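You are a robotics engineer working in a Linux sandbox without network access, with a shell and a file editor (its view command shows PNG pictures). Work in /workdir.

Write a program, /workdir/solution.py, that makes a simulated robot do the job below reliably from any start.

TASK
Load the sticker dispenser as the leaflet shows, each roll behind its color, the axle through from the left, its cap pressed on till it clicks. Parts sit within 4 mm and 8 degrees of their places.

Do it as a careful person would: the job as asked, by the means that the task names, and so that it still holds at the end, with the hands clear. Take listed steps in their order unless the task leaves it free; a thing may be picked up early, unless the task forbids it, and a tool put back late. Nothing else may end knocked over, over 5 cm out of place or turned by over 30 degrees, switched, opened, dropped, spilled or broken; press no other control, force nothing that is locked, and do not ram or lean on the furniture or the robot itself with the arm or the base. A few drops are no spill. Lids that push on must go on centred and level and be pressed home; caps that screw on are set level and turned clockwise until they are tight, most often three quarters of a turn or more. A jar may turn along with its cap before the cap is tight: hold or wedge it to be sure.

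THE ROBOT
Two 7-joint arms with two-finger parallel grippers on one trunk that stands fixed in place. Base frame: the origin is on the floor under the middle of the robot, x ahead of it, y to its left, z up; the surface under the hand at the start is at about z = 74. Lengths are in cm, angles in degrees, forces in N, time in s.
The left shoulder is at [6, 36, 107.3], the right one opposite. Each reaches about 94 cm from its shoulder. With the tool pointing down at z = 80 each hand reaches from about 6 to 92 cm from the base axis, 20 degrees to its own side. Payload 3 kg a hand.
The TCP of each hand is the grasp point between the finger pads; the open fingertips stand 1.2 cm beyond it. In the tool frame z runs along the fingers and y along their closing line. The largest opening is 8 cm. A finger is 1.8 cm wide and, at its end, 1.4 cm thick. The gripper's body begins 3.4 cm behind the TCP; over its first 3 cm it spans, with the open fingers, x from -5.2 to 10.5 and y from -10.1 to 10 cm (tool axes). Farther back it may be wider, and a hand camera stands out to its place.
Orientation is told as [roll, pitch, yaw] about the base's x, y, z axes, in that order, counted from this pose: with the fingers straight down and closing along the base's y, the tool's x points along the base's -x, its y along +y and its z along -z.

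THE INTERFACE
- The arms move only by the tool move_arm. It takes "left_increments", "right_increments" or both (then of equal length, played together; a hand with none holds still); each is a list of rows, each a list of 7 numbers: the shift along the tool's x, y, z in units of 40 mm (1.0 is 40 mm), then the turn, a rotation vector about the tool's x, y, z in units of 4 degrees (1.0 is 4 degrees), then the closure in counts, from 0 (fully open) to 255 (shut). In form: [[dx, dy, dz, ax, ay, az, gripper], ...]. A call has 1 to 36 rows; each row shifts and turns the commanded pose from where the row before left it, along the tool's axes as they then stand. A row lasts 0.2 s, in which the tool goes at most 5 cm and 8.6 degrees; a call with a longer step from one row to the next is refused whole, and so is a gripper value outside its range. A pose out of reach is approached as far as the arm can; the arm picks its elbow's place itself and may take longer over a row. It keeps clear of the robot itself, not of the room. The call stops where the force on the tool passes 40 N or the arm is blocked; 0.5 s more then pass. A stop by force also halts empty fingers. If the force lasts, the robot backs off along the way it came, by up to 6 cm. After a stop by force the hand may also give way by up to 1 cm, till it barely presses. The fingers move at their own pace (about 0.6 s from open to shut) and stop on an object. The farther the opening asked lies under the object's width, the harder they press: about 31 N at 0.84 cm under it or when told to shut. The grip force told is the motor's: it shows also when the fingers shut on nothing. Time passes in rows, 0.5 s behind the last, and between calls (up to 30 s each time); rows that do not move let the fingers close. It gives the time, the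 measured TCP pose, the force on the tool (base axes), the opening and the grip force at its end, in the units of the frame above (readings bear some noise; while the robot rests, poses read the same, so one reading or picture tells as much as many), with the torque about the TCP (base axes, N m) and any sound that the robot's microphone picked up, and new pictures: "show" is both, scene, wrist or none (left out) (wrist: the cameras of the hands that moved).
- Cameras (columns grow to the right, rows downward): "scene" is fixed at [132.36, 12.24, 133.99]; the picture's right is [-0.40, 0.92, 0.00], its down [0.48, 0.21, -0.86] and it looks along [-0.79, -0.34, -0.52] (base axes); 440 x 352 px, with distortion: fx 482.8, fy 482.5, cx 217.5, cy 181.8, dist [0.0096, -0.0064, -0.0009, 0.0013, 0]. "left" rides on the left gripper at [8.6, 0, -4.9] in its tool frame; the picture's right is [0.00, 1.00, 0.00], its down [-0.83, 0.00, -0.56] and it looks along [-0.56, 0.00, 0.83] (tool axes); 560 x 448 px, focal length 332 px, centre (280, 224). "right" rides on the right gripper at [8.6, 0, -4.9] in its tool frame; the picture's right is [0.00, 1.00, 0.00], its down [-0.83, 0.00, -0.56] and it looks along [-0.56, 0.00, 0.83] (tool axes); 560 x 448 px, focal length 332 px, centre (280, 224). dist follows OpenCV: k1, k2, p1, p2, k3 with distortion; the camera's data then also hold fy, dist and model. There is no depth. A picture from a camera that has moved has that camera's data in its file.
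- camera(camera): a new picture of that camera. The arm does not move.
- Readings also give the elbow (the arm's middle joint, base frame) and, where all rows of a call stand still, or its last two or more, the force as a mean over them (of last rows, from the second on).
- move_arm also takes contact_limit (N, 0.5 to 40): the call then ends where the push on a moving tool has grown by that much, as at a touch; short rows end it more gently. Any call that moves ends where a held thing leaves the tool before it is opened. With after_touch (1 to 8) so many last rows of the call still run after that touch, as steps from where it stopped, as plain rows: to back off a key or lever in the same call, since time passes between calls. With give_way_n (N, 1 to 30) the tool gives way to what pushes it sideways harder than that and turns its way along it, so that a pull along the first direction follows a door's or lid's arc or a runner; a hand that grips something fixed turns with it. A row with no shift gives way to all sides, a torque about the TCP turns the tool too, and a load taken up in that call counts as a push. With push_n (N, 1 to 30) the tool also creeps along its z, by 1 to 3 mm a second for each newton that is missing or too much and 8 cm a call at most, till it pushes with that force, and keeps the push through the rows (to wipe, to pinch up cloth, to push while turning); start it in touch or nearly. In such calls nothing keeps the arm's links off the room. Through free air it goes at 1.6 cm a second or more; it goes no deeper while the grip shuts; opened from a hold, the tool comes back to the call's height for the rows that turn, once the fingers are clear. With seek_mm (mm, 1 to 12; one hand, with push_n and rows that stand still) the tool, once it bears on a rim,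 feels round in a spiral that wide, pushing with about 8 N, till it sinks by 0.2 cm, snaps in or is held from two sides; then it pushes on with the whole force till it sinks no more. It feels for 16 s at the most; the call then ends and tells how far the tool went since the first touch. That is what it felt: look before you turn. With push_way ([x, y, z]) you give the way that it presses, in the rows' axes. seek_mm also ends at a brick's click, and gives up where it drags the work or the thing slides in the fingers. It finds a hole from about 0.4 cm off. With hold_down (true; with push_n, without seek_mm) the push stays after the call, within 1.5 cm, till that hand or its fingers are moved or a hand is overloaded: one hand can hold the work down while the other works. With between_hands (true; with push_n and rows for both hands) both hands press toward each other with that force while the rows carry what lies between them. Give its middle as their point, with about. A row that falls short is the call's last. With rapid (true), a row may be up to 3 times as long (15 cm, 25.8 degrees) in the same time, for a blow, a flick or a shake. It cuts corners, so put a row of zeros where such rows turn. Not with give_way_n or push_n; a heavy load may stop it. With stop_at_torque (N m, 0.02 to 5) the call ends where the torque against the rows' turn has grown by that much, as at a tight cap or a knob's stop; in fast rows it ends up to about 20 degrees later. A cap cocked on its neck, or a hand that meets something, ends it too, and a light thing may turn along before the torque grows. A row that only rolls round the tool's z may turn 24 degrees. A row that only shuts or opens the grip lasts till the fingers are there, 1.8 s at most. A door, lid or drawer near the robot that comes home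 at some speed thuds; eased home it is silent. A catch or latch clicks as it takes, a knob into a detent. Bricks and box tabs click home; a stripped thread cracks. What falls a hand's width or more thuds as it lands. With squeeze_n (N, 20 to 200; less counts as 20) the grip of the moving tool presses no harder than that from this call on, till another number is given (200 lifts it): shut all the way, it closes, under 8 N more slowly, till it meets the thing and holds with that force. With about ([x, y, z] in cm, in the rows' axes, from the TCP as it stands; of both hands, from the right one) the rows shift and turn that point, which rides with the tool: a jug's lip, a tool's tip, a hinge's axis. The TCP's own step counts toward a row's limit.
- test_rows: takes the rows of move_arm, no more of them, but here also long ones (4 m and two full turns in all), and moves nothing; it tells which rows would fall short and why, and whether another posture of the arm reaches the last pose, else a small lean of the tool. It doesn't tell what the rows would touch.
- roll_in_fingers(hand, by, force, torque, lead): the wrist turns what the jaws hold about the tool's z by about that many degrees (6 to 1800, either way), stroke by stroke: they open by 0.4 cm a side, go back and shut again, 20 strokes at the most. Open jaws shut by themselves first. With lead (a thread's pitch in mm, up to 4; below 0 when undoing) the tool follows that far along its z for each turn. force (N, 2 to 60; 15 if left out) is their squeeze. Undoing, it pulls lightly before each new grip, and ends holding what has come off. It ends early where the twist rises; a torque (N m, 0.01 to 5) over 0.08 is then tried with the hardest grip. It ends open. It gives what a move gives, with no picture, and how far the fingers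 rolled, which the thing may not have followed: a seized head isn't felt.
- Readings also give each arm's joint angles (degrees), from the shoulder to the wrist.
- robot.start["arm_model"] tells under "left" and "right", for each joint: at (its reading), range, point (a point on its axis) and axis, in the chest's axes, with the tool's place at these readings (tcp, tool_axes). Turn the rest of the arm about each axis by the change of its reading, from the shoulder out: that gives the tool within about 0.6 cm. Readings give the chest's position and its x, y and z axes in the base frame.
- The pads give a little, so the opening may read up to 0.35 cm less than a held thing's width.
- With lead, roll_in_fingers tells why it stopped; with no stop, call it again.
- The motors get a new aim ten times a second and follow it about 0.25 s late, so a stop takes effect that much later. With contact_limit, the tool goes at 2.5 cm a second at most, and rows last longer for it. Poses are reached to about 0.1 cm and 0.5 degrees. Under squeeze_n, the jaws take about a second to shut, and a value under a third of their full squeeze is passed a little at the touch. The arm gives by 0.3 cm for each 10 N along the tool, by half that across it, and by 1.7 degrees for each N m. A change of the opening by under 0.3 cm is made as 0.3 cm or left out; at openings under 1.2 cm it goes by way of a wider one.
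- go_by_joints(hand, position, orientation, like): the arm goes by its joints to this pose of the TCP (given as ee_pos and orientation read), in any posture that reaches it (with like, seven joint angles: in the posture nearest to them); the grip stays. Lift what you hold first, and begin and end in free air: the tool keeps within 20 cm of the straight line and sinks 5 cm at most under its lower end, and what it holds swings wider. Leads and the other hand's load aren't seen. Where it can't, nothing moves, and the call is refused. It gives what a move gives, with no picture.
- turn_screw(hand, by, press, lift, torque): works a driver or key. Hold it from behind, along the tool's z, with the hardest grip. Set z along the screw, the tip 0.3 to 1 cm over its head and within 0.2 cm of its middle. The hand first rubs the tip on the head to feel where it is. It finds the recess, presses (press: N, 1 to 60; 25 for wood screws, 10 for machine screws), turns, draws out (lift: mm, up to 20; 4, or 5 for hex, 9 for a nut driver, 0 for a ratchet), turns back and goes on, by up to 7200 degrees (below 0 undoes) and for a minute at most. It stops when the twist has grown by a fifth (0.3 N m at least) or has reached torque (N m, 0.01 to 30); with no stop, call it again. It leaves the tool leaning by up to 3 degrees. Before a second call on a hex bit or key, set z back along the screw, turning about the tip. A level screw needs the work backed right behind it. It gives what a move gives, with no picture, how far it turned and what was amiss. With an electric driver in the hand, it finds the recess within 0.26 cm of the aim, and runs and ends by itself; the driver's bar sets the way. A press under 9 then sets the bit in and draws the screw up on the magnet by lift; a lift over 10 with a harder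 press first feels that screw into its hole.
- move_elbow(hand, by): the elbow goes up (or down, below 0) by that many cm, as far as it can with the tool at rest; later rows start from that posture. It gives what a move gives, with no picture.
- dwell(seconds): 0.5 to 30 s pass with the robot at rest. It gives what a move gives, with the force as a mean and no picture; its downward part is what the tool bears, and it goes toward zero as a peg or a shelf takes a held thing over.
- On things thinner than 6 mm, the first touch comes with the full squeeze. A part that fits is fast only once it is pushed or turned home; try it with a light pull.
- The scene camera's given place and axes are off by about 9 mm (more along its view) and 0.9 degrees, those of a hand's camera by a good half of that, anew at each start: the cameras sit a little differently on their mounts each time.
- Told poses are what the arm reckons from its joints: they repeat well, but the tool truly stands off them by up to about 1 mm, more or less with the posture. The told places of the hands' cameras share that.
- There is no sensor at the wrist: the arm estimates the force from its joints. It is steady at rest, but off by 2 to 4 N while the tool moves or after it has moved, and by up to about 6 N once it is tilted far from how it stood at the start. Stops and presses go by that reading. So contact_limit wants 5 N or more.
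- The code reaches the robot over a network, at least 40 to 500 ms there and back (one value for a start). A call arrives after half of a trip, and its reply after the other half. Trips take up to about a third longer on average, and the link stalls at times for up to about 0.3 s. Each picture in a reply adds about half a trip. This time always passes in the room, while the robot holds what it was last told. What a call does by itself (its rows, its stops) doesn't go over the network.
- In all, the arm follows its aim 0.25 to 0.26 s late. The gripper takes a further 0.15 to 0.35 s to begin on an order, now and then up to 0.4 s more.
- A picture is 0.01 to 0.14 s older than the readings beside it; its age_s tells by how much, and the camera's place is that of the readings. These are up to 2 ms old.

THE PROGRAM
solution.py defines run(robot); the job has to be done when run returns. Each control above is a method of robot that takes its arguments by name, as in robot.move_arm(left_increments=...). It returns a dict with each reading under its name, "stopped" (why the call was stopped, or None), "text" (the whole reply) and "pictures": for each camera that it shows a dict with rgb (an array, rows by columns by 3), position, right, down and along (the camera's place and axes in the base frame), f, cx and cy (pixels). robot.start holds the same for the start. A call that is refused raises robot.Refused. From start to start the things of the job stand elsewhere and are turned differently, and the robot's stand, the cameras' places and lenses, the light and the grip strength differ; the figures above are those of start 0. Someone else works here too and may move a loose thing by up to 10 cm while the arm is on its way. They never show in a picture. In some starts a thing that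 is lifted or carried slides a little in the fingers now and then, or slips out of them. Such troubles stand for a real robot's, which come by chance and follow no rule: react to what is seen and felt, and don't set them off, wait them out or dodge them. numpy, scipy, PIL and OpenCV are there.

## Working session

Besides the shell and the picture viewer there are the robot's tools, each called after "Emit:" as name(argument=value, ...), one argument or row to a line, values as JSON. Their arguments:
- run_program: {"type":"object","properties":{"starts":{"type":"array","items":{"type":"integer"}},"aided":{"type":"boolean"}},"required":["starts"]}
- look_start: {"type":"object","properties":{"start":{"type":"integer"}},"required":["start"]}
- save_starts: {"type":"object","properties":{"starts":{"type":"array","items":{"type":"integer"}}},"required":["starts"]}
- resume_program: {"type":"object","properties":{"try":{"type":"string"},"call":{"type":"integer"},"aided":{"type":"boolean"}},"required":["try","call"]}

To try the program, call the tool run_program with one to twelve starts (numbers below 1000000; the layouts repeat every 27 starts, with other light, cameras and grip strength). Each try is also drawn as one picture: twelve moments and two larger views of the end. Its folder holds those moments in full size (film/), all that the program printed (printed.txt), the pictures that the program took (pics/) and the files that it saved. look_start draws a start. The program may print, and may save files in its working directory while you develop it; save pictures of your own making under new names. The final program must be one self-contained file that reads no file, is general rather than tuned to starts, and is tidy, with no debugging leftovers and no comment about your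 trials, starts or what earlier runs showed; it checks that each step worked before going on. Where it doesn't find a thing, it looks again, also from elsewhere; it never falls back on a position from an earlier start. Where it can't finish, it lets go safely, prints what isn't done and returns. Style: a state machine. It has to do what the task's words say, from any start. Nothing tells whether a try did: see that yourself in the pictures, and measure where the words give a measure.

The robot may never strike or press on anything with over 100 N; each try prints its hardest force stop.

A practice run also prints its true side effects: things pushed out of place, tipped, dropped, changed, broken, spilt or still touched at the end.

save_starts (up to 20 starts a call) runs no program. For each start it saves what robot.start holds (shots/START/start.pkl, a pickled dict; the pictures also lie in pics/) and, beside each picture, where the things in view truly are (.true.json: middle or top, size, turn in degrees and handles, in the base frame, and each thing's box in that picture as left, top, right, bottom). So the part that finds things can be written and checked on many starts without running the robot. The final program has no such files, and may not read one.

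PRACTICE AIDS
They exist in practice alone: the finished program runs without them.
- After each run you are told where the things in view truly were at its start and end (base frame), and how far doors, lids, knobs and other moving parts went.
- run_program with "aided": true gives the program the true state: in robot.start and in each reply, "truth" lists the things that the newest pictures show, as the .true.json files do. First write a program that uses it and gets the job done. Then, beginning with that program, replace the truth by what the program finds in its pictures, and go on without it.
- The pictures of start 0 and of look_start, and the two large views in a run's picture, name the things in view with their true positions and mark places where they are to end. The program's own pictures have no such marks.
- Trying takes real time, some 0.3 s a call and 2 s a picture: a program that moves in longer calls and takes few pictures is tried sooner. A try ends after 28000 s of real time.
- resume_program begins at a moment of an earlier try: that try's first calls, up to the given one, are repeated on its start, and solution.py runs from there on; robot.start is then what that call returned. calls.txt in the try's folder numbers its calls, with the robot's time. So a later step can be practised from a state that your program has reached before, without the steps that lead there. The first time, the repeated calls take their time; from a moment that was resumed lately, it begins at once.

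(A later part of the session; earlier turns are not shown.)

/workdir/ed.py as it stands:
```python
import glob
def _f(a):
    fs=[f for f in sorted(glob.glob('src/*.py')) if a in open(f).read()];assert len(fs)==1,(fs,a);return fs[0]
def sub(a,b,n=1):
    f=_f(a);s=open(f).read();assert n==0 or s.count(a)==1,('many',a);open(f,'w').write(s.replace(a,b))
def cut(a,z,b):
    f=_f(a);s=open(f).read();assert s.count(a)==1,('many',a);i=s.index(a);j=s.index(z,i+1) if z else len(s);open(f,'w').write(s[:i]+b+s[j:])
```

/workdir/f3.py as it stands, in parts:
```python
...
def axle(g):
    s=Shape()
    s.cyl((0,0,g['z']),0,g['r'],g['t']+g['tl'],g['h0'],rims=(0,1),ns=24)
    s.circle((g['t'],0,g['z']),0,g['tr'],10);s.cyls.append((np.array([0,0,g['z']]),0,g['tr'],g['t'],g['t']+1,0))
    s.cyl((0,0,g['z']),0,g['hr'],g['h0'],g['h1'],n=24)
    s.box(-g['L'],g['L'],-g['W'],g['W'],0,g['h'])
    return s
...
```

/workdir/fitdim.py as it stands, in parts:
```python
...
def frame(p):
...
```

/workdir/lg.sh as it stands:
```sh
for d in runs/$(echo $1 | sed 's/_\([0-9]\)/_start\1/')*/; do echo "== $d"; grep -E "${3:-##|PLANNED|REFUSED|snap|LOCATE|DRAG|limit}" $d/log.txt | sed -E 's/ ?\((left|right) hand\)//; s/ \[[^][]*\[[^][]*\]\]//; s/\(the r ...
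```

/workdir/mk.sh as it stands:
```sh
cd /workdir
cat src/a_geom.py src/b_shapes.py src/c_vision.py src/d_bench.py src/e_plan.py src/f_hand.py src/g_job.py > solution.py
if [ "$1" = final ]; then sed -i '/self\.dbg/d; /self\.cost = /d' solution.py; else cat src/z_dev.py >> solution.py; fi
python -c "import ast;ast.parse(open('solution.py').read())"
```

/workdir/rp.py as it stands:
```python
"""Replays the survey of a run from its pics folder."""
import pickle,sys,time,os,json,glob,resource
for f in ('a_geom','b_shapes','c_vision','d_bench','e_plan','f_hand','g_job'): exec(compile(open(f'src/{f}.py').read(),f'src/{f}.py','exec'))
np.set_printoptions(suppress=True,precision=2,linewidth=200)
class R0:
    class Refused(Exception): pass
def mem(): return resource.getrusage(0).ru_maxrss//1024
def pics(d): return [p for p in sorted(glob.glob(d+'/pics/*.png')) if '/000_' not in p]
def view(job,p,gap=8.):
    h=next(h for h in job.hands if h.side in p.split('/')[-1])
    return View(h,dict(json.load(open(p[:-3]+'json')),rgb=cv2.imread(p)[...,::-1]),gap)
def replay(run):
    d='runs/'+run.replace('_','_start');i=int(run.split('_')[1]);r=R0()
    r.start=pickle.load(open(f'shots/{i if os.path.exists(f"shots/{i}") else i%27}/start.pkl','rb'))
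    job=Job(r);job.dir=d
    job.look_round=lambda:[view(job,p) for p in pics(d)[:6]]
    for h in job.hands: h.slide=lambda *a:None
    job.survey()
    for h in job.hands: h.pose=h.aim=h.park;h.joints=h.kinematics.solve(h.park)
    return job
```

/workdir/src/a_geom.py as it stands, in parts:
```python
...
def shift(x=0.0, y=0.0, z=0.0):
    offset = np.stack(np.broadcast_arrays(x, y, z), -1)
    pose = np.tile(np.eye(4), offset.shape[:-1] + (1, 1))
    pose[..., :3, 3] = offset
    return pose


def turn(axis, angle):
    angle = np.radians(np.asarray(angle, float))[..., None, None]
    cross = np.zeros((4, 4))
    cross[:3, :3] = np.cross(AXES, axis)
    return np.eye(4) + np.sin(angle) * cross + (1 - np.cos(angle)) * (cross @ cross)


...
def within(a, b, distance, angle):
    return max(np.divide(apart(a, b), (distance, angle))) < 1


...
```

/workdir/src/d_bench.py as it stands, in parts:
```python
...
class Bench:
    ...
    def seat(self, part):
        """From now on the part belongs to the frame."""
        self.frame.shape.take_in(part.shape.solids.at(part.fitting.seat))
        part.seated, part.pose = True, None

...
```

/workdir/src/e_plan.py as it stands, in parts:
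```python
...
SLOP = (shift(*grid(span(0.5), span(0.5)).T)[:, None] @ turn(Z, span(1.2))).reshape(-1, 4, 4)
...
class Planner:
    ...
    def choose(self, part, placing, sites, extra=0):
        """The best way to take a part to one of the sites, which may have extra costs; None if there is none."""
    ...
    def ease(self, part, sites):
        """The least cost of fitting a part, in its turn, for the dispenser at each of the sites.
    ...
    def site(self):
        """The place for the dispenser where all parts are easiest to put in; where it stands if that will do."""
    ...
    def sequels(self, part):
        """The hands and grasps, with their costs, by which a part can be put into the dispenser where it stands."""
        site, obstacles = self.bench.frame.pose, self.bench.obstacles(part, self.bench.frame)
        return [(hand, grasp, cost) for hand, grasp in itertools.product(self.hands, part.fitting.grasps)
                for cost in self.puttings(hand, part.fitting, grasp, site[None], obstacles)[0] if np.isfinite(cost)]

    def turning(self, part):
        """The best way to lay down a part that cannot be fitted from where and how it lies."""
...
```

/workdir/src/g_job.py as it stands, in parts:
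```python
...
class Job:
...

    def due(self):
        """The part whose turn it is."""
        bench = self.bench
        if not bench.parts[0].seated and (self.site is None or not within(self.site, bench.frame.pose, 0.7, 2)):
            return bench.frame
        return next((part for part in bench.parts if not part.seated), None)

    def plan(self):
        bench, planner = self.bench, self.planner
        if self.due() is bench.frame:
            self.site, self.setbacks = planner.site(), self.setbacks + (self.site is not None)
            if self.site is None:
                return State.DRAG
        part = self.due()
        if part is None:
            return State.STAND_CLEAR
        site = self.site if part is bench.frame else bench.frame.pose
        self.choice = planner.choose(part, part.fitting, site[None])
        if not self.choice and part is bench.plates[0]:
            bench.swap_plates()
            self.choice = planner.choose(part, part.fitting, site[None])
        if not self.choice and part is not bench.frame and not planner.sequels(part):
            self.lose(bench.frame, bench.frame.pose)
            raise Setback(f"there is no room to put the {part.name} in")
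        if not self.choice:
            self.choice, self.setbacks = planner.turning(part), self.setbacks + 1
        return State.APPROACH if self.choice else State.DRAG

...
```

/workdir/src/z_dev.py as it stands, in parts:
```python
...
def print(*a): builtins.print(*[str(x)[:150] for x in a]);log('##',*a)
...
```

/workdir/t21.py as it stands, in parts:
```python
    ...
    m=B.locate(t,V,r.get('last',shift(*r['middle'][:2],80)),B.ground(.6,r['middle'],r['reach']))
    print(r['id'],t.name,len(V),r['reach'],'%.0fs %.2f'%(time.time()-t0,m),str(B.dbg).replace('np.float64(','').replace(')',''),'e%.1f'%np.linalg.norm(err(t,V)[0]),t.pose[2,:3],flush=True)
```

```bash
cd /workdir; cat > t63.py <<'E'
from rp import *
job=replay(sys.argv[1]);B,PL=job.bench,job.planner;s=PL.site();f0=B.frame.pose
rng=np.random.default_rng(0)
for sc in (.1,.2,.35):
    S=s@shift(*(rng.normal(size=(2,200))*sc))@turn(Z,rng.normal(size=200)*sc*3);print(sc,np.isinf(PL.ease(B.axle,S)).mean())
bad=(s@SLOP)[np.isinf(PL.ease(B.axle,s@SLOP))]
B.frame.pose=s
for p in B.parts[:5]: B.seat(p)
for b in bad:
    B.frame.pose=b;print([(h.side,round(c,1)) for h,g,c in PL.sequels(B.axle)],bool(PL.choose(B.axle,B.axle.fitting,b[None])),bool(PL.turning(B.axle)))
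E
python t63.py 040_443; python t63.py 036_416; grep -h "^TRACK . veri frame" runs/0[34]*/log.txt | head -80 | awk -F'[][]' '{split($2,a," ");split($4,b," "); d=sqrt(a[1]^2+a[2]^2); if(d>.25||b[3]^2>1) print d,b[3]}' | paste -s
```

```text
0.1 0.0
0.2 0.0
0.35 0.015
[] False True
0.1 0.0
0.2 0.095
0.35 0.255
[] False True
[] False True
```

```bash
cd /workdir; cat > q.py <<'E'
from ed import *
cut('''    def due(self):''','''    def plan(self''','''    def sited(self):
        """Whether the frame stands at its site, so near that there will be room to thread the axle."""
        pose = self.bench.frame.pose
        return (self.site is not None and within(self.site, pose, 0.7, 2)
                and np.isfinite(self.planner.ease(self.bench.axle, pose[None])[0]))

    def due(self):
        """The part whose turn it is."""
        bench = self.bench
        if not bench.parts[0].seated and not self.sited():
            return bench.frame
        return next((part for part in bench.parts if not part.seated), None)

''')
E
python q.py; cat mc.sh; rm -f /tmp/site_*; sh mc.sh none "[0]" >/dev/null 2>&1; awk '{print $1,$3,$5}' /tmp/mc | paste -s | fold -w 200; grep -v " ok " /tmp/mc | cut -c1-300
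```

```text
export OMP_NUM_THREADS=1; (python mock.py "$1" "$2" $(seq 100 2 126) > /tmp/m1 2>&1 & python mock.py "$1" "$2" $(seq 101 2 126) > /tmp/m2 2>&1; wait; sort -n /tmp/m1 /tmp/m2 | sed 's/  */ /g' > /tmp/mc; wc -l /tmp/mc)
100 ok arm0.3thr	101 ok arm4.8pre	102 ok arm-0.7thr	103 ok arm5.2pre	104 ok arm0.3thr	105 ok arm-0.3rel	106 ok arm0.1thr	107 ok arm0.4thr	108 ok a
rm0.2thr	109 ok arm-0.2rel	110 ok arm-0.3rel	111 ok arm1.3thr	112 ok arm1.5thr	113 ok arm-0.1thr	114 ok arm4.9pre	115 ok arm-0.7rel	116 ok arm-0.2re
l	117 ok arm5.3pre	118 ok arm-0.2rel	119 ok arm3.6thr	120 ok arm2.5pre	121 ok arm-0.2rel	122 ok arm-0.2rel	123 ok arm-0.3thr	124 ok arm-0.2rel	
125 ok arm5.5pre	126 ok arm6.1pre
```

```bash
cd /workdir; sh mk.sh
```

```text
(no output)
```

Emit:
run_program(
  starts=[504,512,513,514,515,516,517,518,519,520,521,522],
  aided=true,
)

```text
start 504: the program ran to its end; ended at 524 s after 301 calls; force stops 0; side effects: none; picture: runs/043_start504/film.png
truly, at the start (base frame, cm): dispenser frame middle [69.1, -12.5, 77.0], turned -143.0 degrees; green sticker roll middle [40.8, -10.5, 77.7], turned -30.0 degrees; yellow sticker roll middle [52.7, -9.4, 77.7], turned -30.0 degrees; red sticker roll middle [46.8, -10.0, 77.7], turned -29.0 degrees; spacer plate middle [85.1, 1.5, 78.3], turned -175.0 degrees; spacer plate middle [80.7, 1.1, 78.3], turned -175.0 degrees; dispenser axle middle [67.9, 0.6, 76.3], turned -85.0 degrees; guide bar middle [67.9, 12.2, 74.7], turned -102.0 degrees; axle cap middle [50.9, 2.4, 75.0], turned 99.0 degrees; leaflet middle [68.2, -33.6, 87.3], turned -176.0 degrees
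truly, at the end (base frame, cm): dispenser frame middle [41.9, 5.1, 77.0], turned 94.0 degrees; green sticker roll middle [40.9, 0.9, 78.3], turned -176.0 degrees; yellow sticker roll middle [40.6, 5.0, 78.4], turned -176.0 degrees; red sticker roll middle [40.3, 9.0, 78.3], turned 4.0 degrees; spacer plate middle [40.4, 6.9, 78.9], turned 95.0 degrees; spacer plate middle [40.7, 3.0, 78.9], turned -85.0 degrees; dispenser axle middle [40.6, 4.8, 78.3], turned -176.0 degrees; guide bar middle [45.3, 5.3, 77.3], turned -86.0 degrees; axle cap middle [40.0, 12.1, 78.3], turned 4.0 degrees
Setback in GRASP: the right hand met something on its way
The dispenser is loaded.

start 512: the program ran to its end; ended at 437 s after 295 calls; force stops 0; side effects: none; picture: runs/043_start512/film.png
truly, at the start (base frame, cm): dispenser frame middle [81.8, 5.7, 77.0], turned -16.0 degrees; green sticker roll middle [77.3, -22.4, 77.7], turned 53.0 degrees; yellow sticker roll middle [77.8, -10.4, 77.7], turned 53.0 degrees; red sticker roll middle [77.5, -16.4, 77.7], turned 54.0 degrees; spacer plate middle [71.0, 23.1, 78.3], turned -92.0 degrees; spacer plate middle [70.8, 18.6, 78.3], turned -92.0 degrees; dispenser axle middle [69.8, 5.9, 76.3], turned -2.0 degrees; guide bar middle [61.2, -13.4, 74.7], turned -77.0 degrees; axle cap middle [68.5, -14.1, 75.0], turned -125.0 degrees; cherry lip balm middle [58.2, 49.4, 80.6], turned -92.0 degrees; cherry lip balm middle [64.2, 49.2, 80.6], turned -92.0 degrees; apricot lip balm middle [70.2, 48.9, 80.6], turned -92.0 degrees; apricot lip balm middle [76.2, 48.7, 80.6], turned -92.0 degrees; blueberry lip balm middle [82.2, 48.5, 80.6], turned -92.0 degrees
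truly, at the end (base frame, cm): dispenser frame middle [60.6, 2.9, 77.0], turned -90.0 degrees; green sticker roll middle [62.1, 6.9, 78.3], turned 0.0 degrees; yellow sticker roll middle [62.1, 3.0, 78.3], turned 0.0 degrees; red sticker roll middle [62.0, -1.1, 78.4], turned 0.0 degrees; spacer plate middle [62.0, 0.9, 78.9], turned -91.0 degrees; spacer plate middle [62.0, 5.0, 78.9], turned -90.0 degrees; dispenser axle middle [62.0, 3.1, 78.3], turned 0.0 degrees; guide bar middle [57.2, 3.0, 77.3], turned -90.0 degrees; axle cap middle [62.0, -4.2, 78.3], turned 180.0 degrees
The dispenser is loaded.

start 513: the program ran to its end; ended at 888 s after 506 calls; force stops 0; side effects: none; picture: runs/043_start513/film.png
truly, at the start (base frame, cm): dispenser frame middle [57.0, -26.4, 77.0], turned 179.0 degrees; green sticker roll middle [32.0, -19.5, 77.7], turned -41.0 degrees; yellow sticker roll middle [44.0, -20.7, 77.7], turned -41.0 degrees; red sticker roll middle [38.0, -20.1, 77.7], turned -40.0 degrees; spacer plate middle [77.9, -16.1, 78.3], turned 174.0 degrees; spacer plate middle [73.4, -15.6, 78.3], turned 174.0 degrees; dispenser axle middle [60.7, -13.7, 76.3], turned -96.0 degrees; guide bar middle [88.0, -30.3, 74.7], turned 149.0 degrees; axle cap middle [55.7, -3.2, 75.0], turned 83.0 degrees; leaflet middle [47.8, -45.4, 87.3], turned 178.0 degrees
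truly, at the end (base frame, cm): dispenser frame middle [46.1, -5.7, 77.0], turned 90.0 degrees; green sticker roll middle [44.7, -9.8, 78.4], turned 0.0 degrees; yellow sticker roll middle [44.7, -5.7, 78.4], turned 0.0 degrees; red sticker roll middle [44.7, -1.8, 78.3], turned 180.0 degrees; spacer plate middle [44.7, -3.7, 78.9], turned 90.0 degrees; spacer plate middle [44.7, -7.7, 78.9], turned 90.0 degrees; dispenser axle middle [44.7, -5.8, 78.3], turned 180.0 degrees; guide bar middle [62.4, -5.6, 74.7], turned 31.0 degrees; axle cap middle [44.8, 1.5, 78.3], turned 0.0 degrees
Setback in INSERT: the guide bar does not go in
Setback in VERIFY: the guide bar is not to be seen in its place
Not in place: guide bar

start 514: the program ran to its end; ended at 523 s after 335 calls; force stops 0; side effects: none; picture: runs/043_start514/film.png
truly, at the start (base frame, cm): dispenser frame middle [61.1, -15.2, 77.0], turned -8.0 degrees; green sticker roll middle [35.4, -14.5, 77.7], turned -29.0 degrees; yellow sticker roll middle [47.3, -13.2, 77.7], turned -29.0 degrees; red sticker roll middle [41.3, -13.9, 77.7], turned -27.0 degrees; spacer plate middle [79.5, -1.6, 78.3], turned -174.0 degrees; spacer plate middle [75.0, -2.1, 78.3], turned -174.0 degrees; dispenser axle middle [62.2, -2.9, 76.3], turned -84.0 degrees; guide bar middle [80.1, 8.7, 74.7], turned 161.0 degrees; axle cap middle [50.1, -2.5, 75.0], turned 68.0 degrees; leaflet middle [70.0, -37.5, 87.3], turned -172.0 degrees
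truly, at the end (base frame, cm): dispenser frame middle [60.8, -17.7, 77.0], turned -16.0 degrees; green sticker roll middle [57.4, -15.2, 78.3], turned 74.0 degrees; yellow sticker roll middle [61.3, -16.3, 78.4], turned 74.0 degrees; red sticker roll middle [65.2, -17.5, 78.3], turned -106.0 degrees; spacer plate middle [63.1, -16.8, 78.9], turned 164.0 degrees; spacer plate middle [59.3, -15.8, 78.9], turned 164.0 degrees; dispenser axle middle [61.1, -16.3, 78.3], turned 74.0 degrees; guide bar middle [60.0, -21.0, 77.3], turned 164.0 degrees; axle cap middle [68.1, -18.2, 78.3], turned -106.0 degrees
Setback in INSERT: the guide bar has caught on its pins
The dispenser is loaded.

start 515: the program ran to its end; ended at 503 s after 321 calls; force stops 0; side effects: none; picture: runs/043_start515/film.png
truly, at the start (base frame, cm): dispenser frame middle [60.1, -23.1, 77.0], turned -7.0 degrees; green sticker roll middle [28.4, -16.7, 77.7], turned -39.0 degrees; yellow sticker roll middle [40.4, -17.5, 77.7], turned -39.0 degrees; red sticker roll middle [34.4, -17.1, 77.7], turned -38.0 degrees; spacer plate middle [74.1, -11.9, 78.3], turned 176.0 degrees; spacer plate middle [69.7, -11.6, 78.3], turned 176.0 degrees; dispenser axle middle [56.9, -10.1, 76.3], turned -94.0 degrees; guide bar middle [62.8, -1.5, 74.7], turned 45.0 degrees; axle cap middle [47.9, -1.4, 75.0], turned 12.0 degrees; leaflet middle [55.8, -41.2, 87.3], turned 174.0 degrees
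truly, at the end (base frame, cm): dispenser frame middle [53.4, -20.7, 77.0], turned -20.0 degrees; green sticker roll middle [50.1, -18.1, 78.3], turned -110.0 degrees; yellow sticker roll middle [53.9, -19.4, 78.4], turned 70.0 degrees; red sticker roll middle [57.5, -20.7, 78.4], turned -110.0 degrees; spacer plate middle [55.8, -20.0, 78.9], turned 160.0 degrees; spacer plate middle [52.0, -18.7, 78.9], turned 160.0 degrees; dispenser axle middle [53.7, -19.3, 78.3], turned 70.0 degrees; guide bar middle [52.3, -23.9, 77.3], turned -20.0 degrees; axle cap middle [60.6, -21.8, 78.3], turned 70.0 degrees
Setback in GRASP: the guide bar is not in the fingers
The dispenser is loaded.

start 516: the program ran to its end; ended at 1000 s after 584 calls; force stops 0; side effects: none; picture: runs/043_start516/film.png
truly, at the start (base frame, cm): dispenser frame middle [63.8, -25.5, 77.0], turned -168.0 degrees; green sticker roll middle [30.8, -18.8, 77.7], turned -38.0 degrees; yellow sticker roll middle [42.8, -19.5, 77.7], turned -39.0 degrees; red sticker roll middle [36.8, -19.1, 77.7], turned -37.0 degrees; spacer plate middle [76.4, -13.6, 78.3], turned 176.0 degrees; spacer plate middle [72.0, -13.3, 78.3], turned 176.0 degrees; dispenser axle middle [59.2, -11.9, 76.3], turned -94.0 degrees; guide bar middle [65.0, -0.4, 74.7], turned 153.0 degrees; axle cap middle [39.4, -12.6, 75.0], turned 100.0 degrees; leaflet middle [55.7, -46.6, 87.3], turned 177.0 degrees
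truly, at the end (base frame, cm): dispenser frame middle [56.7, -24.1, 77.0], turned -45.0 degrees; green sticker roll middle [54.9, -20.3, 78.3], turned 45.0 degrees; yellow sticker roll middle [57.7, -23.2, 78.3], turned 45.0 degrees; red sticker roll middle [60.5, -25.9, 78.3], turned -135.0 degrees; spacer plate middle [56.2, -21.7, 78.9], turned 135.0 degrees; spacer plate middle [59.1, -24.5, 78.9], turned 135.0 degrees; dispenser axle middle [57.6, -23.0, 78.3], turned 45.0 degrees; guide bar middle [54.3, -26.5, 77.3], turned 135.0 degrees; axle cap middle [62.7, -28.1, 78.3], turned -135.0 degrees
Setback in GRASP: stopped in row 6 (right hand): the held thing left the tool; the commanded pose is now the measured one
Setback in CARRY: stopped (right hand): the held thing left the tool; the commanded pose is now the measured one
Setback in GRASP: stopped in row 6 (right hand): the held thing left the tool; the commanded pose is now the measured one
Setback in GRASP: stopped in row 6 (left hand): the held thing left the tool; the commanded pose is now the measured one
Setback in CARRY: stopped (right hand): the held thing left the tool; the commanded pose is now the measured one
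The dispenser is loaded.

start 517: the program ran to its end; ended at 455 s after 299 calls; force stops 0; side effects: none; picture: runs/043_start517/film.png
truly, at the start (base frame, cm): dispenser frame middle [55.5, -35.4, 77.0], turned -19.0 degrees; green sticker roll middle [32.1, -25.9, 77.7], turned -41.0 degrees; yellow sticker roll middle [44.0, -27.3, 77.7], turned -42.0 degrees; red sticker roll middle [38.0, -26.6, 77.7], turned -40.0 degrees; spacer plate middle [77.9, -23.2, 78.3], turned 173.0 degrees; spacer plate middle [73.5, -22.7, 78.3], turned 173.0 degrees; dispenser axle middle [60.8, -20.6, 76.3], turned -97.0 degrees; guide bar middle [76.1, -39.8, 74.7], turned -14.0 degrees; axle cap middle [55.2, -10.9, 75.0], turned 111.0 degrees; leaflet middle [51.2, -54.1, 87.3], turned 175.0 degrees
truly, at the end (base frame, cm): dispenser frame middle [46.0, -11.9, 77.0], turned 105.0 degrees; green sticker roll middle [45.8, -16.3, 78.3], turned 15.0 degrees; yellow sticker roll middle [44.7, -12.2, 78.4], turned -165.0 degrees; red sticker roll middle [43.7, -8.5, 78.3], turned 15.0 degrees; spacer plate middle [44.2, -10.3, 78.9], turned 105.0 degrees; spacer plate middle [45.2, -14.2, 78.9], turned 105.0 degrees; dispenser axle middle [44.7, -12.4, 78.3], turned -165.0 degrees; guide bar middle [49.3, -10.9, 77.3], turned 105.0 degrees; axle cap middle [42.8, -5.3, 78.3], turned 15.0 degrees
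The dispenser is loaded.

start 518: the program ran to its end; ended at 732 s after 373 calls; force stops 0; side effects: none; picture: runs/043_start518/film.png
truly, at the start (base frame, cm): dispenser frame middle [62.1, -21.3, 77.0], turned -113.0 degrees; green sticker roll middle [38.9, -15.6, 77.7], turned -38.0 degrees; yellow sticker roll middle [50.9, -16.4, 77.7], turned -38.0 degrees; red sticker roll middle [44.9, -16.0, 77.7], turned -37.0 degrees; spacer plate middle [84.5, -10.4, 78.3], turned 177.0 degrees; spacer plate middle [80.1, -10.1, 78.3], turned 177.0 degrees; dispenser axle middle [67.3, -8.7, 76.3], turned -93.0 degrees; guide bar middle [60.3, 1.3, 74.7], turned -128.0 degrees; axle cap middle [53.2, -7.7, 75.0], turned 167.0 degrees; leaflet middle [68.5, -45.2, 87.3], turned 176.0 degrees
truly, at the end (base frame, cm): dispenser frame middle [45.0, 1.4, 77.0], turned 85.0 degrees; green sticker roll middle [43.3, -2.4, 78.4], turned -5.0 degrees; yellow sticker roll middle [43.6, 1.6, 78.4], turned 175.0 degrees; red sticker roll middle [44.0, 5.5, 78.3], turned -5.0 degrees; spacer plate middle [43.8, 3.5, 78.9], turned 85.0 degrees; spacer plate middle [43.4, -0.4, 78.9], turned 85.0 degrees; dispenser axle middle [43.6, 1.4, 78.3], turned 175.0 degrees; guide bar middle [48.4, 1.2, 77.3], turned -95.0 degrees; axle cap middle [44.3, 8.7, 78.3], turned -5.0 degrees
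Setback in CARRY: stopped (right hand): the held thing left the tool; the commanded pose is now the measured one
Setback in GRASP: the cap is not in the fingers
The dispenser is loaded.

start 519: the program ran to its end; ended at 723 s after 378 calls; force stops 0; side effects: none; picture: runs/043_start519/film.png
truly, at the start (base frame, cm): dispenser frame middle [63.1, -24.6, 77.0], turned 26.0 degrees; green sticker roll middle [32.5, -22.4, 77.7], turned -30.0 degrees; yellow sticker roll middle [44.5, -21.3, 77.7], turned -30.0 degrees; red sticker roll middle [38.5, -21.8, 77.7], turned -28.0 degrees; spacer plate middle [76.8, -10.2, 78.3], turned -175.0 degrees; spacer plate middle [72.3, -10.7, 78.3], turned -175.0 degrees; dispenser axle middle [59.5, -11.3, 76.3], turned -85.0 degrees; guide bar middle [66.4, 1.5, 74.7], turned 6.0 degrees; axle cap middle [52.2, -0.7, 75.0], turned 92.0 degrees; leaflet middle [62.6, -45.9, 87.3], turned -177.0 degrees
truly, at the end (base frame, cm): dispenser frame middle [43.5, -7.5, 77.0], turned -89.0 degrees; green sticker roll middle [44.9, -3.2, 78.3], turned 1.0 degrees; yellow sticker roll middle [44.9, -7.3, 78.3], turned 1.0 degrees; red sticker roll middle [44.9, -11.5, 78.3], turned -179.0 degrees; spacer plate middle [44.9, -9.4, 78.9], turned -90.0 degrees; spacer plate middle [44.9, -5.4, 78.9], turned -90.0 degrees; dispenser axle middle [44.9, -7.3, 78.3], turned 1.0 degrees; guide bar middle [40.1, -7.4, 77.3], turned -89.0 degrees; axle cap middle [45.0, -14.6, 78.3], turned 1.0 degrees
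Setback in CARRY: stopped (right hand): the held thing left the tool; the commanded pose is now the measured one
Setback in CARRY: stopped (right hand): the held thing left the tool; the commanded pose is now the measured one
Setback in CARRY: stopped (right hand): the held thing left the tool; the commanded pose is now the measured one
The dispenser is loaded.

start 520: the program ran to its end; ended at 604 s after 369 calls; force stops 0; side effects: none; picture: runs/043_start520/film.png
truly, at the start (base frame, cm): dispenser frame middle [55.1, -23.3, 77.0], turned 175.0 degrees; green sticker roll middle [29.9, -17.8, 77.7], turned -38.0 degrees; yellow sticker roll middle [41.9, -18.5, 77.7], turned -39.0 degrees; red sticker roll middle [35.9, -18.1, 77.7], turned -37.0 degrees; spacer plate middle [75.6, -12.6, 78.3], turned 176.0 degrees; spacer plate middle [71.1, -12.3, 78.3], turned 176.0 degrees; dispenser axle middle [58.4, -10.9, 76.3], turned -94.0 degrees; guide bar middle [49.1, -1.6, 74.7], turned -40.0 degrees; axle cap middle [46.7, -9.2, 75.0], turned 62.0 degrees; leaflet middle [46.8, -42.9, 87.3], turned 169.0 degrees
truly, at the end (base frame, cm): dispenser frame middle [54.4, -24.1, 77.0], turned -20.0 degrees; green sticker roll middle [51.1, -21.4, 78.4], turned -110.0 degrees; yellow sticker roll middle [54.8, -22.8, 78.3], turned 70.0 degrees; red sticker roll middle [58.5, -24.1, 78.3], turned 70.0 degrees; spacer plate middle [56.7, -23.5, 78.9], turned 160.0 degrees; spacer plate middle [53.0, -22.1, 78.9], turned -20.0 degrees; dispenser axle middle [54.7, -22.7, 78.3], turned 70.0 degrees; guide bar middle [53.2, -27.4, 77.3], turned -20.0 degrees; axle cap middle [61.5, -25.3, 78.3], turned 70.0 degrees
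Setback in GRASP: stopped in row 4 (left hand): the held thing left the tool; the commanded pose is now the measured one
Setback in GRASP: the cap is not in the fingers
The dispenser is loaded.

start 521: the program ran to its end; ended at 528 s after 302 calls; force stops 0; side effects: none; picture: runs/043_start521/film.png
truly, at the start (base frame, cm): dispenser frame middle [56.7, -16.8, 77.0], turned -92.0 degrees; green sticker roll middle [32.2, -15.5, 77.7], turned -31.0 degrees; yellow sticker roll middle [44.2, -14.6, 77.7], turned -31.0 degrees; red sticker roll middle [38.2, -15.0, 77.7], turned -29.0 degrees; spacer plate middle [76.7, -4.2, 78.3], turned -176.0 degrees; spacer plate middle [72.3, -4.5, 78.3], turned -176.0 degrees; dispenser axle middle [59.4, -4.8, 76.3], turned -86.0 degrees; guide bar middle [48.8, 4.0, 74.7], turned 172.0 degrees; axle cap middle [36.0, -2.1, 75.0], turned -59.0 degrees; leaflet middle [61.7, -39.5, 87.3], turned -178.0 degrees
truly, at the end (base frame, cm): dispenser frame middle [58.1, -19.2, 77.0], turned -16.0 degrees; green sticker roll middle [54.6, -16.8, 78.4], turned 74.0 degrees; yellow sticker roll middle [58.4, -17.8, 78.4], turned 74.0 degrees; red sticker roll middle [62.2, -18.9, 78.3], turned 74.0 degrees; spacer plate middle [60.4, -18.4, 78.9], turned 164.0 degrees; spacer plate middle [56.5, -17.4, 78.9], turned 164.0 degrees; dispenser axle middle [58.3, -17.8, 78.3], turned 74.0 degrees; guide bar middle [57.1, -22.5, 77.3], turned 164.0 degrees; axle cap middle [65.3, -19.8, 78.3], turned 74.0 degrees
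The dispenser is loaded.

start 522: the program ran to its end; ended at 476 s after 290 calls; force stops 0; side effects: none; picture: runs/043_start522/film.png
truly, at the start (base frame, cm): dispenser frame middle [75.2, -26.0, 77.0], turned -92.0 degrees; green sticker roll middle [33.3, -21.4, 77.7], turned -34.0 degrees; yellow sticker roll middle [45.3, -21.1, 77.7], turned -34.0 degrees; red sticker roll middle [39.3, -21.2, 77.7], turned -33.0 degrees; spacer plate middle [78.4, -12.5, 78.3], turned -179.0 degrees; spacer plate middle [73.9, -12.6, 78.3], turned -179.0 degrees; dispenser axle middle [61.1, -12.2, 76.3], turned -89.0 degrees; guide bar middle [87.1, -8.5, 74.7], turned -19.0 degrees; axle cap middle [46.4, -12.7, 75.0], turned -44.0 degrees; leaflet middle [64.8, -46.9, 87.3], turned -179.0 degrees
truly, at the end (base frame, cm): dispenser frame middle [38.0, -6.1, 77.0], turned -95.0 degrees; green sticker roll middle [39.7, -2.3, 78.3], turned -5.0 degrees; yellow sticker roll middle [39.4, -6.2, 78.4], turned -5.0 degrees; red sticker roll middle [39.0, -10.2, 78.3], turned 175.0 degrees; spacer plate middle [39.1, -8.2, 78.9], turned -95.0 degrees; spacer plate middle [39.5, -4.3, 78.9], turned -95.0 degrees; dispenser axle middle [39.4, -6.1, 78.3], turned -5.0 degrees; guide bar middle [34.5, -5.9, 77.3], turned -95.0 degrees; axle cap middle [38.8, -13.4, 78.3], turned -5.0 degrees
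The dispenser is loaded.
```

```bash
cd /workdir; sh lg.sh 043_513 190 '##|PLANNED guide|LOCATE|(TRACK|HELD).*(guide|5. .* frame)|DRAG' | tail -n +2; grep -n -A28 "PLANNED guide" runs/043_start513/log.txt | head -30 | cut -c1-150
```

```text
PLANNED guide bar right 1 [ 84.49 -28.03 75.95] -> [46.27 -5.63 73.99] 90 0s
TRACK 46 appr guide bar 0.43 moved [ 0.05 -0.05 -0. ] [-0. -0. 0.3] err [-0.13 0.05 -0. ] yaw -0.2 tilt 0.0/0 
HELD 47 carr guide bar 0.00 err [ 0.01 0.17 -0.02] yaw -0.2 tilt -0.2/0
## INSERT: the guide bar does not go in
HELD 49 carr guide bar 0.00 err [ 0.02 0.05 -0.07] yaw 0.5 tilt -0.2/1
TRACK 50 carr frame 0.19 moved [-0. -0.27 -0. ] [0. 0. 0.3] err [ 0.1 -0.66 -0.01] yaw -0.0 tilt -0.0/0 
HELD 51 inse guide bar 0.00 err [ 0.11 0.12 -0.29] yaw 0.7 tilt -0.0/3
TRACK 52 veri frame 0.34 moved [ 0.01 0.77 -0. ] [-0. 0. -0.2] err [ 0.11 0.11 -0.01] yaw -0.2 tilt -0.0/0 
TRACK 53 veri guide bar 0.16 moved [0. 0. 0.] [ 0. 0. -0.] err [0.59 2.92 2.59] yaw 6.0 tilt -0.0/180 
TRACK 54 veri guide bar 0.16 moved [0. 0. 0.] [ 0. 0. -0.] err [0.59 2.92 2.59] yaw 6.0 tilt -0.0/180 
## VERIFY: the guide bar is not to be seen in its place
LOCATE 55 guide bar 4 0.58 err [-0.08 -0.1 0. ] yaw -0.3 tilt 0.0/180 [53.01 -6.11 74.7 ]
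DRAG
LOCATE 56 guide bar 4 0.54 err [-0.04 -0. 0.07] yaw -0.3 tilt 0.0/90 [53.23 -5.76 74.7 ]
DRAG
LOCATE 57 guide bar 4 0.53 err [-0.11 -0. 0.04] yaw -0.1 tilt 0.0/90 [53.36 -5.79 74.7 ]
DRAG
LOCATE 58 guide bar 4 0.55 err [-0.13 -0. 0.02] yaw -0.1 tilt 0.0/90 [53.48 -5.77 74.7 ]
DRAG
LOCATE 59 guide bar 4 0.54 err [ 0.14 0. -0.01] yaw -0.1 tilt 0.0/90 [53.7 -5.76 74.7 ]
DRAG
LOCATE 60 guide bar 4 0.55 err [-0.1 0. -0.13] yaw 0.6 tilt 0.0/90 [62.25 -5.54 74.7 ]
## Not in place: guide bar
323:PLANNED guide bar right  1 [ 84.49 -28.03  75.95] -> [46.27 -5.63 73.99] 90 0s
324-APPROACH
325-  260 go l 451.3 [42.02, 30.01, 130.05] F [0.3, -0.5, -0.5] g 8.0 [9, -32, 0, 116, 0, 96, 10]  
326-  262 go r 456.8 [84.5, -28.0, 84.91] F [1.1, -0.1, -0.3] g 0.0 [6, 56, 1, 68, -10, 49, -136]  
327-  264 mo r 459.6 [84.47, -28.02, 84.94] F [0.9, -0.3, 0.0] g 8.0   
328-TRACK 46 appr guide bar  0.43 moved [ 0.05 -0.05 -0.  ] [-0.  -0.   0.3] err [-0.13  0.05 -0.  ] yaw -0.2 tilt 0.0/0 
329-GRASP
330-  266 mo r 460.8 [84.54, -28.12, 84.93] F [0.6, 0.4, 0.1] g 8.0   
331-  267 mo r 462.5 [84.53, -28.12, 84.92] F [0.7, 0.4, 0.1] g 3.39   
332-  268 mo r 466.7 [84.45, -28.06, 75.96] F [1.6, -1.0, 0.4] g 3.39   
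333-  269 mo r 467.6 [84.53, -28.11, 75.98] F [2.0, -0.9, 0.8] g 3.39   
334-  270 mo r 468.4 [84.53, -28.12, 75.96] F [1.4, -0.6, 0.9] g 3.39   
335-  271 mo r 469.3 [84.43, -28.21, 76.0] F [1.7, -0.5, 1.2] g 3.39   
336-  272 mo r 470.6 [84.43, -28.2, 75.99] F [1.9, -0.3, 1.2] g 1.32   
337-  273 mo r 472.4 [84.42, -28.17, 84.92] F [1.5, 0.4, -4.6] g 1.32   
338-  274 mo r 473.5 [84.4, -28.14, 87.94] F [1.1, 0.3, -2.0] g 1.32   
339-CARRY
340-  275 go r 476.6 [49.61, -1.64, 86.52] F [2.5, -2.1, -2.6] g 1.32 [40, 22, 0, 121, -11, 45, -41]  
341-HELD 47 carr guide bar 0.00 err [ 0.01  0.17 -0.02] yaw -0.2 tilt -0.2/0
342-TRACK 48 carr frame  0.21 moved [ 0.03 -0.22 -0.  ] [ 0. -0.  0.] err [ 0.1  -0.39 -0.01] yaw -0.3 tilt -0.0/0 
343-  278 mo r 478.9 [49.93, -1.59, 86.53] F [1.7, -1.0, -2.7] g 1.32   
344-INSERT
345-  279 mo r 482.0 [49.91, -1.58, 80.67] F [2.1, 0.8, -0.9] g 1.32   
346-  280 mo r 482.9 [49.89, -1.59, 80.66] F [2.0, 1.7, -1.9] g 1.32   
347-  281 mo r 483.7 [50.0, -1.65, 80.65] F [0.7, 1.9, -1.6] g 1.32   
348-  282 mo r 484.6 [49.91, -1.57, 80.62] F [1.3, 1.5, -0.9] g 1.32   
349-  283 mo r 486.0 [49.98, -1.54, 80.26] F [1.1, 0.5, -0.4] g 1.32  row 3 (right hand): TOUCH, as far along as the tool got 
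350-  284 mo r 486.9 [49.84, -1.6, 80.61] F [1.6, 0.2, -3.4] g 1.32   
351-  285 mo r 487.7 [49.98, -1.54, 80.71] F [-0.1, -1.0, -2.9] g 1.32   
```

```bash
cd /workdir; NV=1 python rc.py 043_513:45,48,50,52,55,56,59,60; grep -A12 "^DRAG" runs/043_start513/log.txt | grep -v "^SEARCH\|^--" | awk 'NR<=36 || NR>48' | cut -c1-110 | grep -v " go .*g 0.0\|g 8.0"; cat > t64.py <<'E'
import glob,re,numpy as np,collections
D=collections.defaultdict(list)
for f in sorted(glob.glob('runs/03[3-9]*/log.txt')+glob.glob('runs/04*/log.txt')):
    part=None
    for l in open(f):
        if l.startswith('PLANNED'): part=l.split()[1]+('' if l.split()[1] in('frame','axle','cap') else l.split()[2]);part=re.sub('green|yellow|red|left|right','',part)
        m=re.match(r'TRACK (\d+) (\w+) frame\s+([\d.]+) moved \[(.*?)\].*err \[(.*?)\] yaw (\S+)',l)
        if m: e=np.array(m[5].split(),float);D[part,m[2]].append((float(m[3]),np.linalg.norm(e[:2]),abs(float(m[6])),f[5:-8].replace('_start','_')+':'+m[1]))
for k,L in D.items():
    L=[x for x in L if x[1]<1.5];a=np.array([x[:3] for x in L]);print(k,len(L),'mark',np.percentile(a[:,0],[0,10,50]).round(2),'err',np.percentile(a[:,1],[50,90]).round(2),[(x[3],x[0],round(x[1],2)) for x in sorted(L,key=lambda x:-x[1])[:3]])
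E
python t64.py | sed 's/np.float64//g'
```

```text
DRAG
  384 mo r 607.1 [53.57, -6.12, 85.27] F [3.3, -2.7, 0.0] g 0.0   
  385 mo r 614.1 [53.78, -6.09, 76.84] F [2.8, -0.7, -0.4] g 0.0  row 32 (right hand): TOUCH, as far along as 
  386 mo r 616.8 [55.85, -5.33, 75.52] F [-14.2, -5.4, 15.1] g 0.0   
  387 mo r 619.9 [59.43, -4.23, 75.51] F [-6.5, -5.2, 6.4] g 0.0   
  388 mo r 622.3 [61.81, -3.48, 75.52] F [-10.7, -4.4, 10.0] g 0.0   
  389 mo r 624.2 [61.94, -3.43, 84.23] F [2.5, -1.4, -3.7] g 0.0   
DRAG
  407 mo l 660.5 [53.77, -5.7, 85.31] F [-0.6, 0.1, 0.3] g 0.0   
  408 mo l 667.5 [53.98, -5.73, 76.92] F [-1.1, -0.6, 2.1] g 0.0  row 32 (left hand): TOUCH, as far along as t
  409 mo l 670.2 [56.58, -6.0, 75.59] F [-1.2, 0.3, -0.1] g 0.0   
  410 mo l 672.9 [59.36, -6.24, 75.53] F [-8.3, 2.9, 8.0] g 0.0   
  411 mo l 675.5 [62.41, -6.41, 75.52] F [-1.7, -0.3, 2.3] g 0.0   
  412 mo l 677.4 [62.46, -6.35, 84.32] F [0.7, -0.5, -0.4] g 0.0   
DRAG
  432 mo l 717.5 [53.91, -5.73, 85.3] F [-1.6, 0.5, 1.7] g 0.0   
  433 mo l 724.8 [54.35, -5.73, 76.82] F [0.1, -0.6, 1.3] g 0.0  row 33 (left hand): TOUCH, as far along as th
  434 mo l 727.2 [56.8, -6.14, 75.53] F [-3.7, 1.1, 6.1] g 0.0   
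  435 mo l 729.9 [59.62, -6.24, 75.55] F [-6.5, 1.3, 9.7] g 0.0   
  436 mo l 732.5 [62.51, -6.41, 75.53] F [-5.2, -0.8, 6.4] g 0.0   
  437 mo l 734.4 [62.66, -6.26, 84.3] F [1.6, -0.6, -0.5] g 0.0   
DRAG
  480 go l 828.6 [42.06, 29.96, 129.95] F [-0.2, -1.3, 0.2] g 7.96 [10, -32, 0, 116, 0, 96, 9]  
  484 mo r 838.2 [54.15, -5.33, 85.0] F [2.2, -1.0, -0.4] g 0.0   
  485 mo r 845.3 [54.21, -5.29, 76.62] F [0.5, 0.2, -3.0] g 0.0  row 32 (right hand): TOUCH, as far along as t
  486 mo r 848.2 [57.16, -5.57, 76.61] F [-3.1, -1.3, 8.3] g 0.0   
  487 mo r 851.0 [60.35, -5.84, 76.59] F [-3.6, -1.5, 8.1] g 0.0   
  488 mo r 853.7 [63.19, -6.11, 76.59] F [-3.6, -1.7, 8.0] g 0.0   
  489 mo r 855.5 [63.08, -6.12, 85.08] F [-0.5, -1.4, -2.5] g 0.0   
('frame', 'appr') 84 mark [0.32 0.41 0.53] err [0.08 0.15] [('034_419:0', 0.4, (0.22)), ('036_431:0', 0.44, (0.21)), ('043_512:0', 0.41, (0.19))]
('frame', 'veri') 72 mark [0.33 0.42 0.54] err [0.08 0.19] [('040_442:3', 0.43, (0.26)), ('036_431:1', 0.45, (0.26)), ('043_514:1', 0.42, (0.21))]
('plate', 'carr') 151 mark [0.37 0.45 0.53] err [0.07 0.16] [('040_442:6', 0.49, (0.28)), ('036_431:11', 0.47, (0.22)), ('034_422:9', 0.43, (0.21))]
('plate', 'veri') 150 mark [0.37 0.44 0.53] err [0.07 0.15] [('040_442:7', 0.46, (0.26)), ('036_431:12', 0.45, (0.24)), ('034_422:10', 0.42, (0.23))]
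('roll', 'carr') 225 mark [0.26 0.32 0.38] err [0.17 0.25] [('034_421:14', 0.46, (0.38)), ('034_421:24', 0.42, (0.36)), ('040_445:31', 0.37, (0.31))]
('roll', 'veri') 225 mark [0.28 0.33 0.39] err [0.17 0.24] [('034_421:15', 0.51, (0.36)), ('034_421:25', 0.46, (0.35)), ('043_515:29', 0.38, (0.3))]
('axle', 'carr') 86 mark [0.32 0.38 0.43] err [0.14 0.23] [('040_445:43', 0.4, (0.29)), ('040_442:36', 0.42, (0.28)), ('040_447:34', 0.32, (0.25))]
('axle', 'veri') 73 mark [0.29 0.37 0.42] err [0.15 0.22] [('040_445:44', 0.37, (0.37)), ('040_442:37', 0.42, (0.3)), ('038_438:36', 0.44, (0.25))]
('cap', 'carr') 72 mark [0.3  0.35 0.41] err [0.1  0.18] [('037_436:42', 0.37, (0.26)), ('033_409:40', 0.38, (0.23)), ('033_400:36', 0.44, (0.22))]
('cap', 'veri') 72 mark [0.32 0.39 0.45] err [0.09 0.19] [('043_504:45', 0.4, (0.28)), ('033_400:37', 0.49, (0.26)), ('033_409:41', 0.38, (0.25))]
('guidebar', 'carr') 75 mark [0.19 0.27 0.32] err [0.11 0.28] [('043_513:50', 0.19, (0.67)), ('038_441:52', 0.26, (0.54)), ('043_513:48', 0.21, (0.4))]
('guidebar', 'veri') 73 mark [0.23 0.34 0.4 ] err [0.09 0.25] [('040_450:50', 0.35, (0.3)), ('033_410:43', 0.38, (0.3)), ('043_504:52', 0.35, (0.29))]
```

View /workdir/v/a.png

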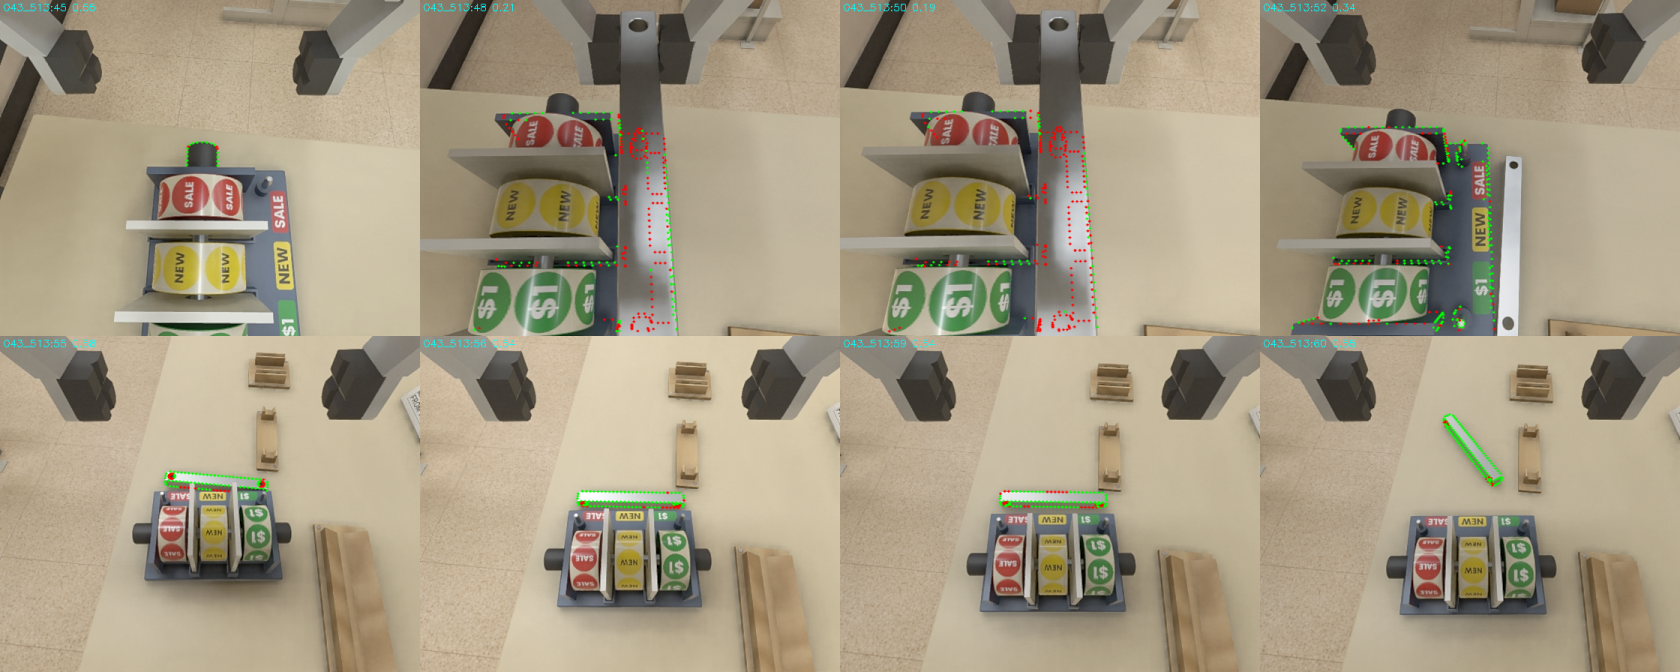

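```bash
cd /workdir; for r in 504 514 515 518 520; do echo == $r; grep -E -B9 "## Setback in (GRASP: the|INSERT)" runs/043_start$r/log.txt | grep -v "^[A-Z]*$" | tail -8 | cut -c1-140; done; grep -h "PLANNED" runs/043_start504/log.txt | head -3
```

```text
== 504
PLANNED frame right  9 [ 69.89 -13.52  77.  ] -> [42.   4.5 74. ] 95 16s
  25 go l 56.5 [41.96, 30.02, 129.96] F [1.4, -1.1, -1.3] g 8.0 [9, -32, 0, 116, 0, 96, 10]  
  27 go r 60.5 [69.93, -13.49, 85.99] F [-0.4, -1.4, 0.3] g 8.0 [19, 37, 0, 97, 0, 46, 73]  
TRACK 0 appr frame  0.47 moved [ 0.01  0.05 -0.  ] [-0.  -0.  -0.1] err [ 0.   -0.06 -0.  ] yaw 0.0 tilt 0.0/0 
  30 mo r 63.0 [69.93, -13.51, 86.02] F [-0.6, -1.2, 0.3] g 8.0   
  31 mo r 64.3 [69.93, -13.51, 86.02] F [-0.5, -1.3, 0.3] g 5.7   
  32 mo r 67.4 [69.99, -13.55, 81.19] F [-1.0, 0.2, -0.2] g 5.7  row 12 (right hand): TOUCH, as far along as the tool got 
## Setback in GRASP: the right hand met something on its way
== 514
  296 mo l 483.6 [60.04, -21.14, 80.72] F [-0.8, 1.6, -0.2] g 1.33   
  297 mo l 484.4 [60.02, -21.12, 80.56] F [-1.5, 1.8, -0.9] g 1.33   
  298 mo l 485.2 [60.13, -21.18, 80.71] F [0.3, 0.6, -0.4] g 1.33   
  299 mo l 486.0 [59.99, -21.16, 80.62] F [0.7, 0.8, -0.2] g 1.33   
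  300 mo l 487.2 [60.06, -21.15, 79.84] F [1.4, 1.7, 5.6] g 1.33   
HELD 49 inse guide bar 0.49 err [ 0.26 -0.15 -0.19] yaw -0.1 tilt -0.1/4
## SLID guide bar 0.10 4 err [ 0.23 -0.16 -0.08] yaw 0.3 tilt -4.1/4 PRIOR err [ 0.26 -0.15 -0.19] yaw -0.1 tilt -0.1/4
## Setback in INSERT: the guide bar has caught on its pins
== 515
  270 mo r 425.4 [62.85, -1.59, 84.89] F [0.9, -1.7, 0.4] g 8.0   
  271 mo r 426.8 [62.85, -1.59, 84.89] F [0.9, -1.7, 0.5] g 3.38   
  272 mo r 431.0 [62.85, -1.58, 75.86] F [0.5, -1.8, -0.2] g 3.38   
  273 mo r 431.8 [62.86, -1.66, 76.02] F [1.0, -1.5, -0.8] g 3.38   
  274 mo r 432.5 [62.83, -1.66, 75.9] F [0.2, -1.2, -1.2] g 3.38   
  275 mo r 433.3 [62.9, -1.58, 76.02] F [0.8, -0.1, -0.5] g 3.38   
  276 mo r 434.5 [62.91, -1.57, 76.01] F [0.6, -0.1, -0.4] g 0.0   
## Setback in GRASP: the guide bar is not in the fingers
== 518
  247 go r 496.2 [65.17, -25.27, 84.69] F [-0.2, -0.6, -0.2] g 7.98 [6, 36, 1, 99, 12, 64, -154]  
  249 mo r 499.2 [65.18, -25.27, 84.7] F [-0.2, -0.8, 0.0] g 3.98   
  250 mo r 503.9 [65.31, -25.3, 75.78] F [0.1, 0.0, 1.1] g 3.98   
  251 mo r 505.0 [65.17, -25.25, 75.66] F [0.5, 0.4, -0.2] g 3.98   
  252 mo r 506.1 [65.22, -25.33, 75.71] F [0.1, -0.4, 1.0] g 3.98   
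  253 mo r 507.2 [65.15, -25.26, 75.72] F [-0.2, -0.2, -0.8] g 3.98   
  254 mo r 509.0 [65.14, -25.26, 75.71] F [0.0, -0.2, -0.8] g 0.0   
## Setback in GRASP: the cap is not in the fingers
== 520
  239 go l 401.1 [46.63, -8.94, 84.75] F [-1.0, -0.2, -1.0] g 7.98 [44, 39, 4, 94, -2, 70, -177]  
  241 mo l 403.4 [46.63, -8.94, 84.76] F [-1.0, -0.1, -0.9] g 3.99   
  242 mo l 407.7 [46.68, -9.01, 75.76] F [-0.8, 1.6, 0.8] g 3.99   
  243 mo l 408.5 [46.63, -9.01, 75.63] F [-0.6, 2.2, 0.6] g 3.99   
  244 mo l 409.3 [46.63, -9.02, 75.76] F [-0.7, 2.0, -0.3] g 3.99   
  245 mo l 410.2 [46.63, -9.01, 75.74] F [-0.8, 1.6, -0.4] g 3.99   
  246 mo l 411.4 [46.58, -8.97, 75.71] F [-1.1, 0.8, -0.4] g 0.0   
## Setback in GRASP: the cap is not in the fingers
PLANNED frame right  9 [ 69.89 -13.52  77.  ] -> [42.   4.5 74. ] 95 16s
PLANNED frame left  3 [ 67.12 -12.06  76.68] -> [42.   4.5 74. ] 95 15s
PLANNED left plate left  6 [80.67  1.26 80.8 ] -> [41.85  4.57 74.  ] 95 1s
```

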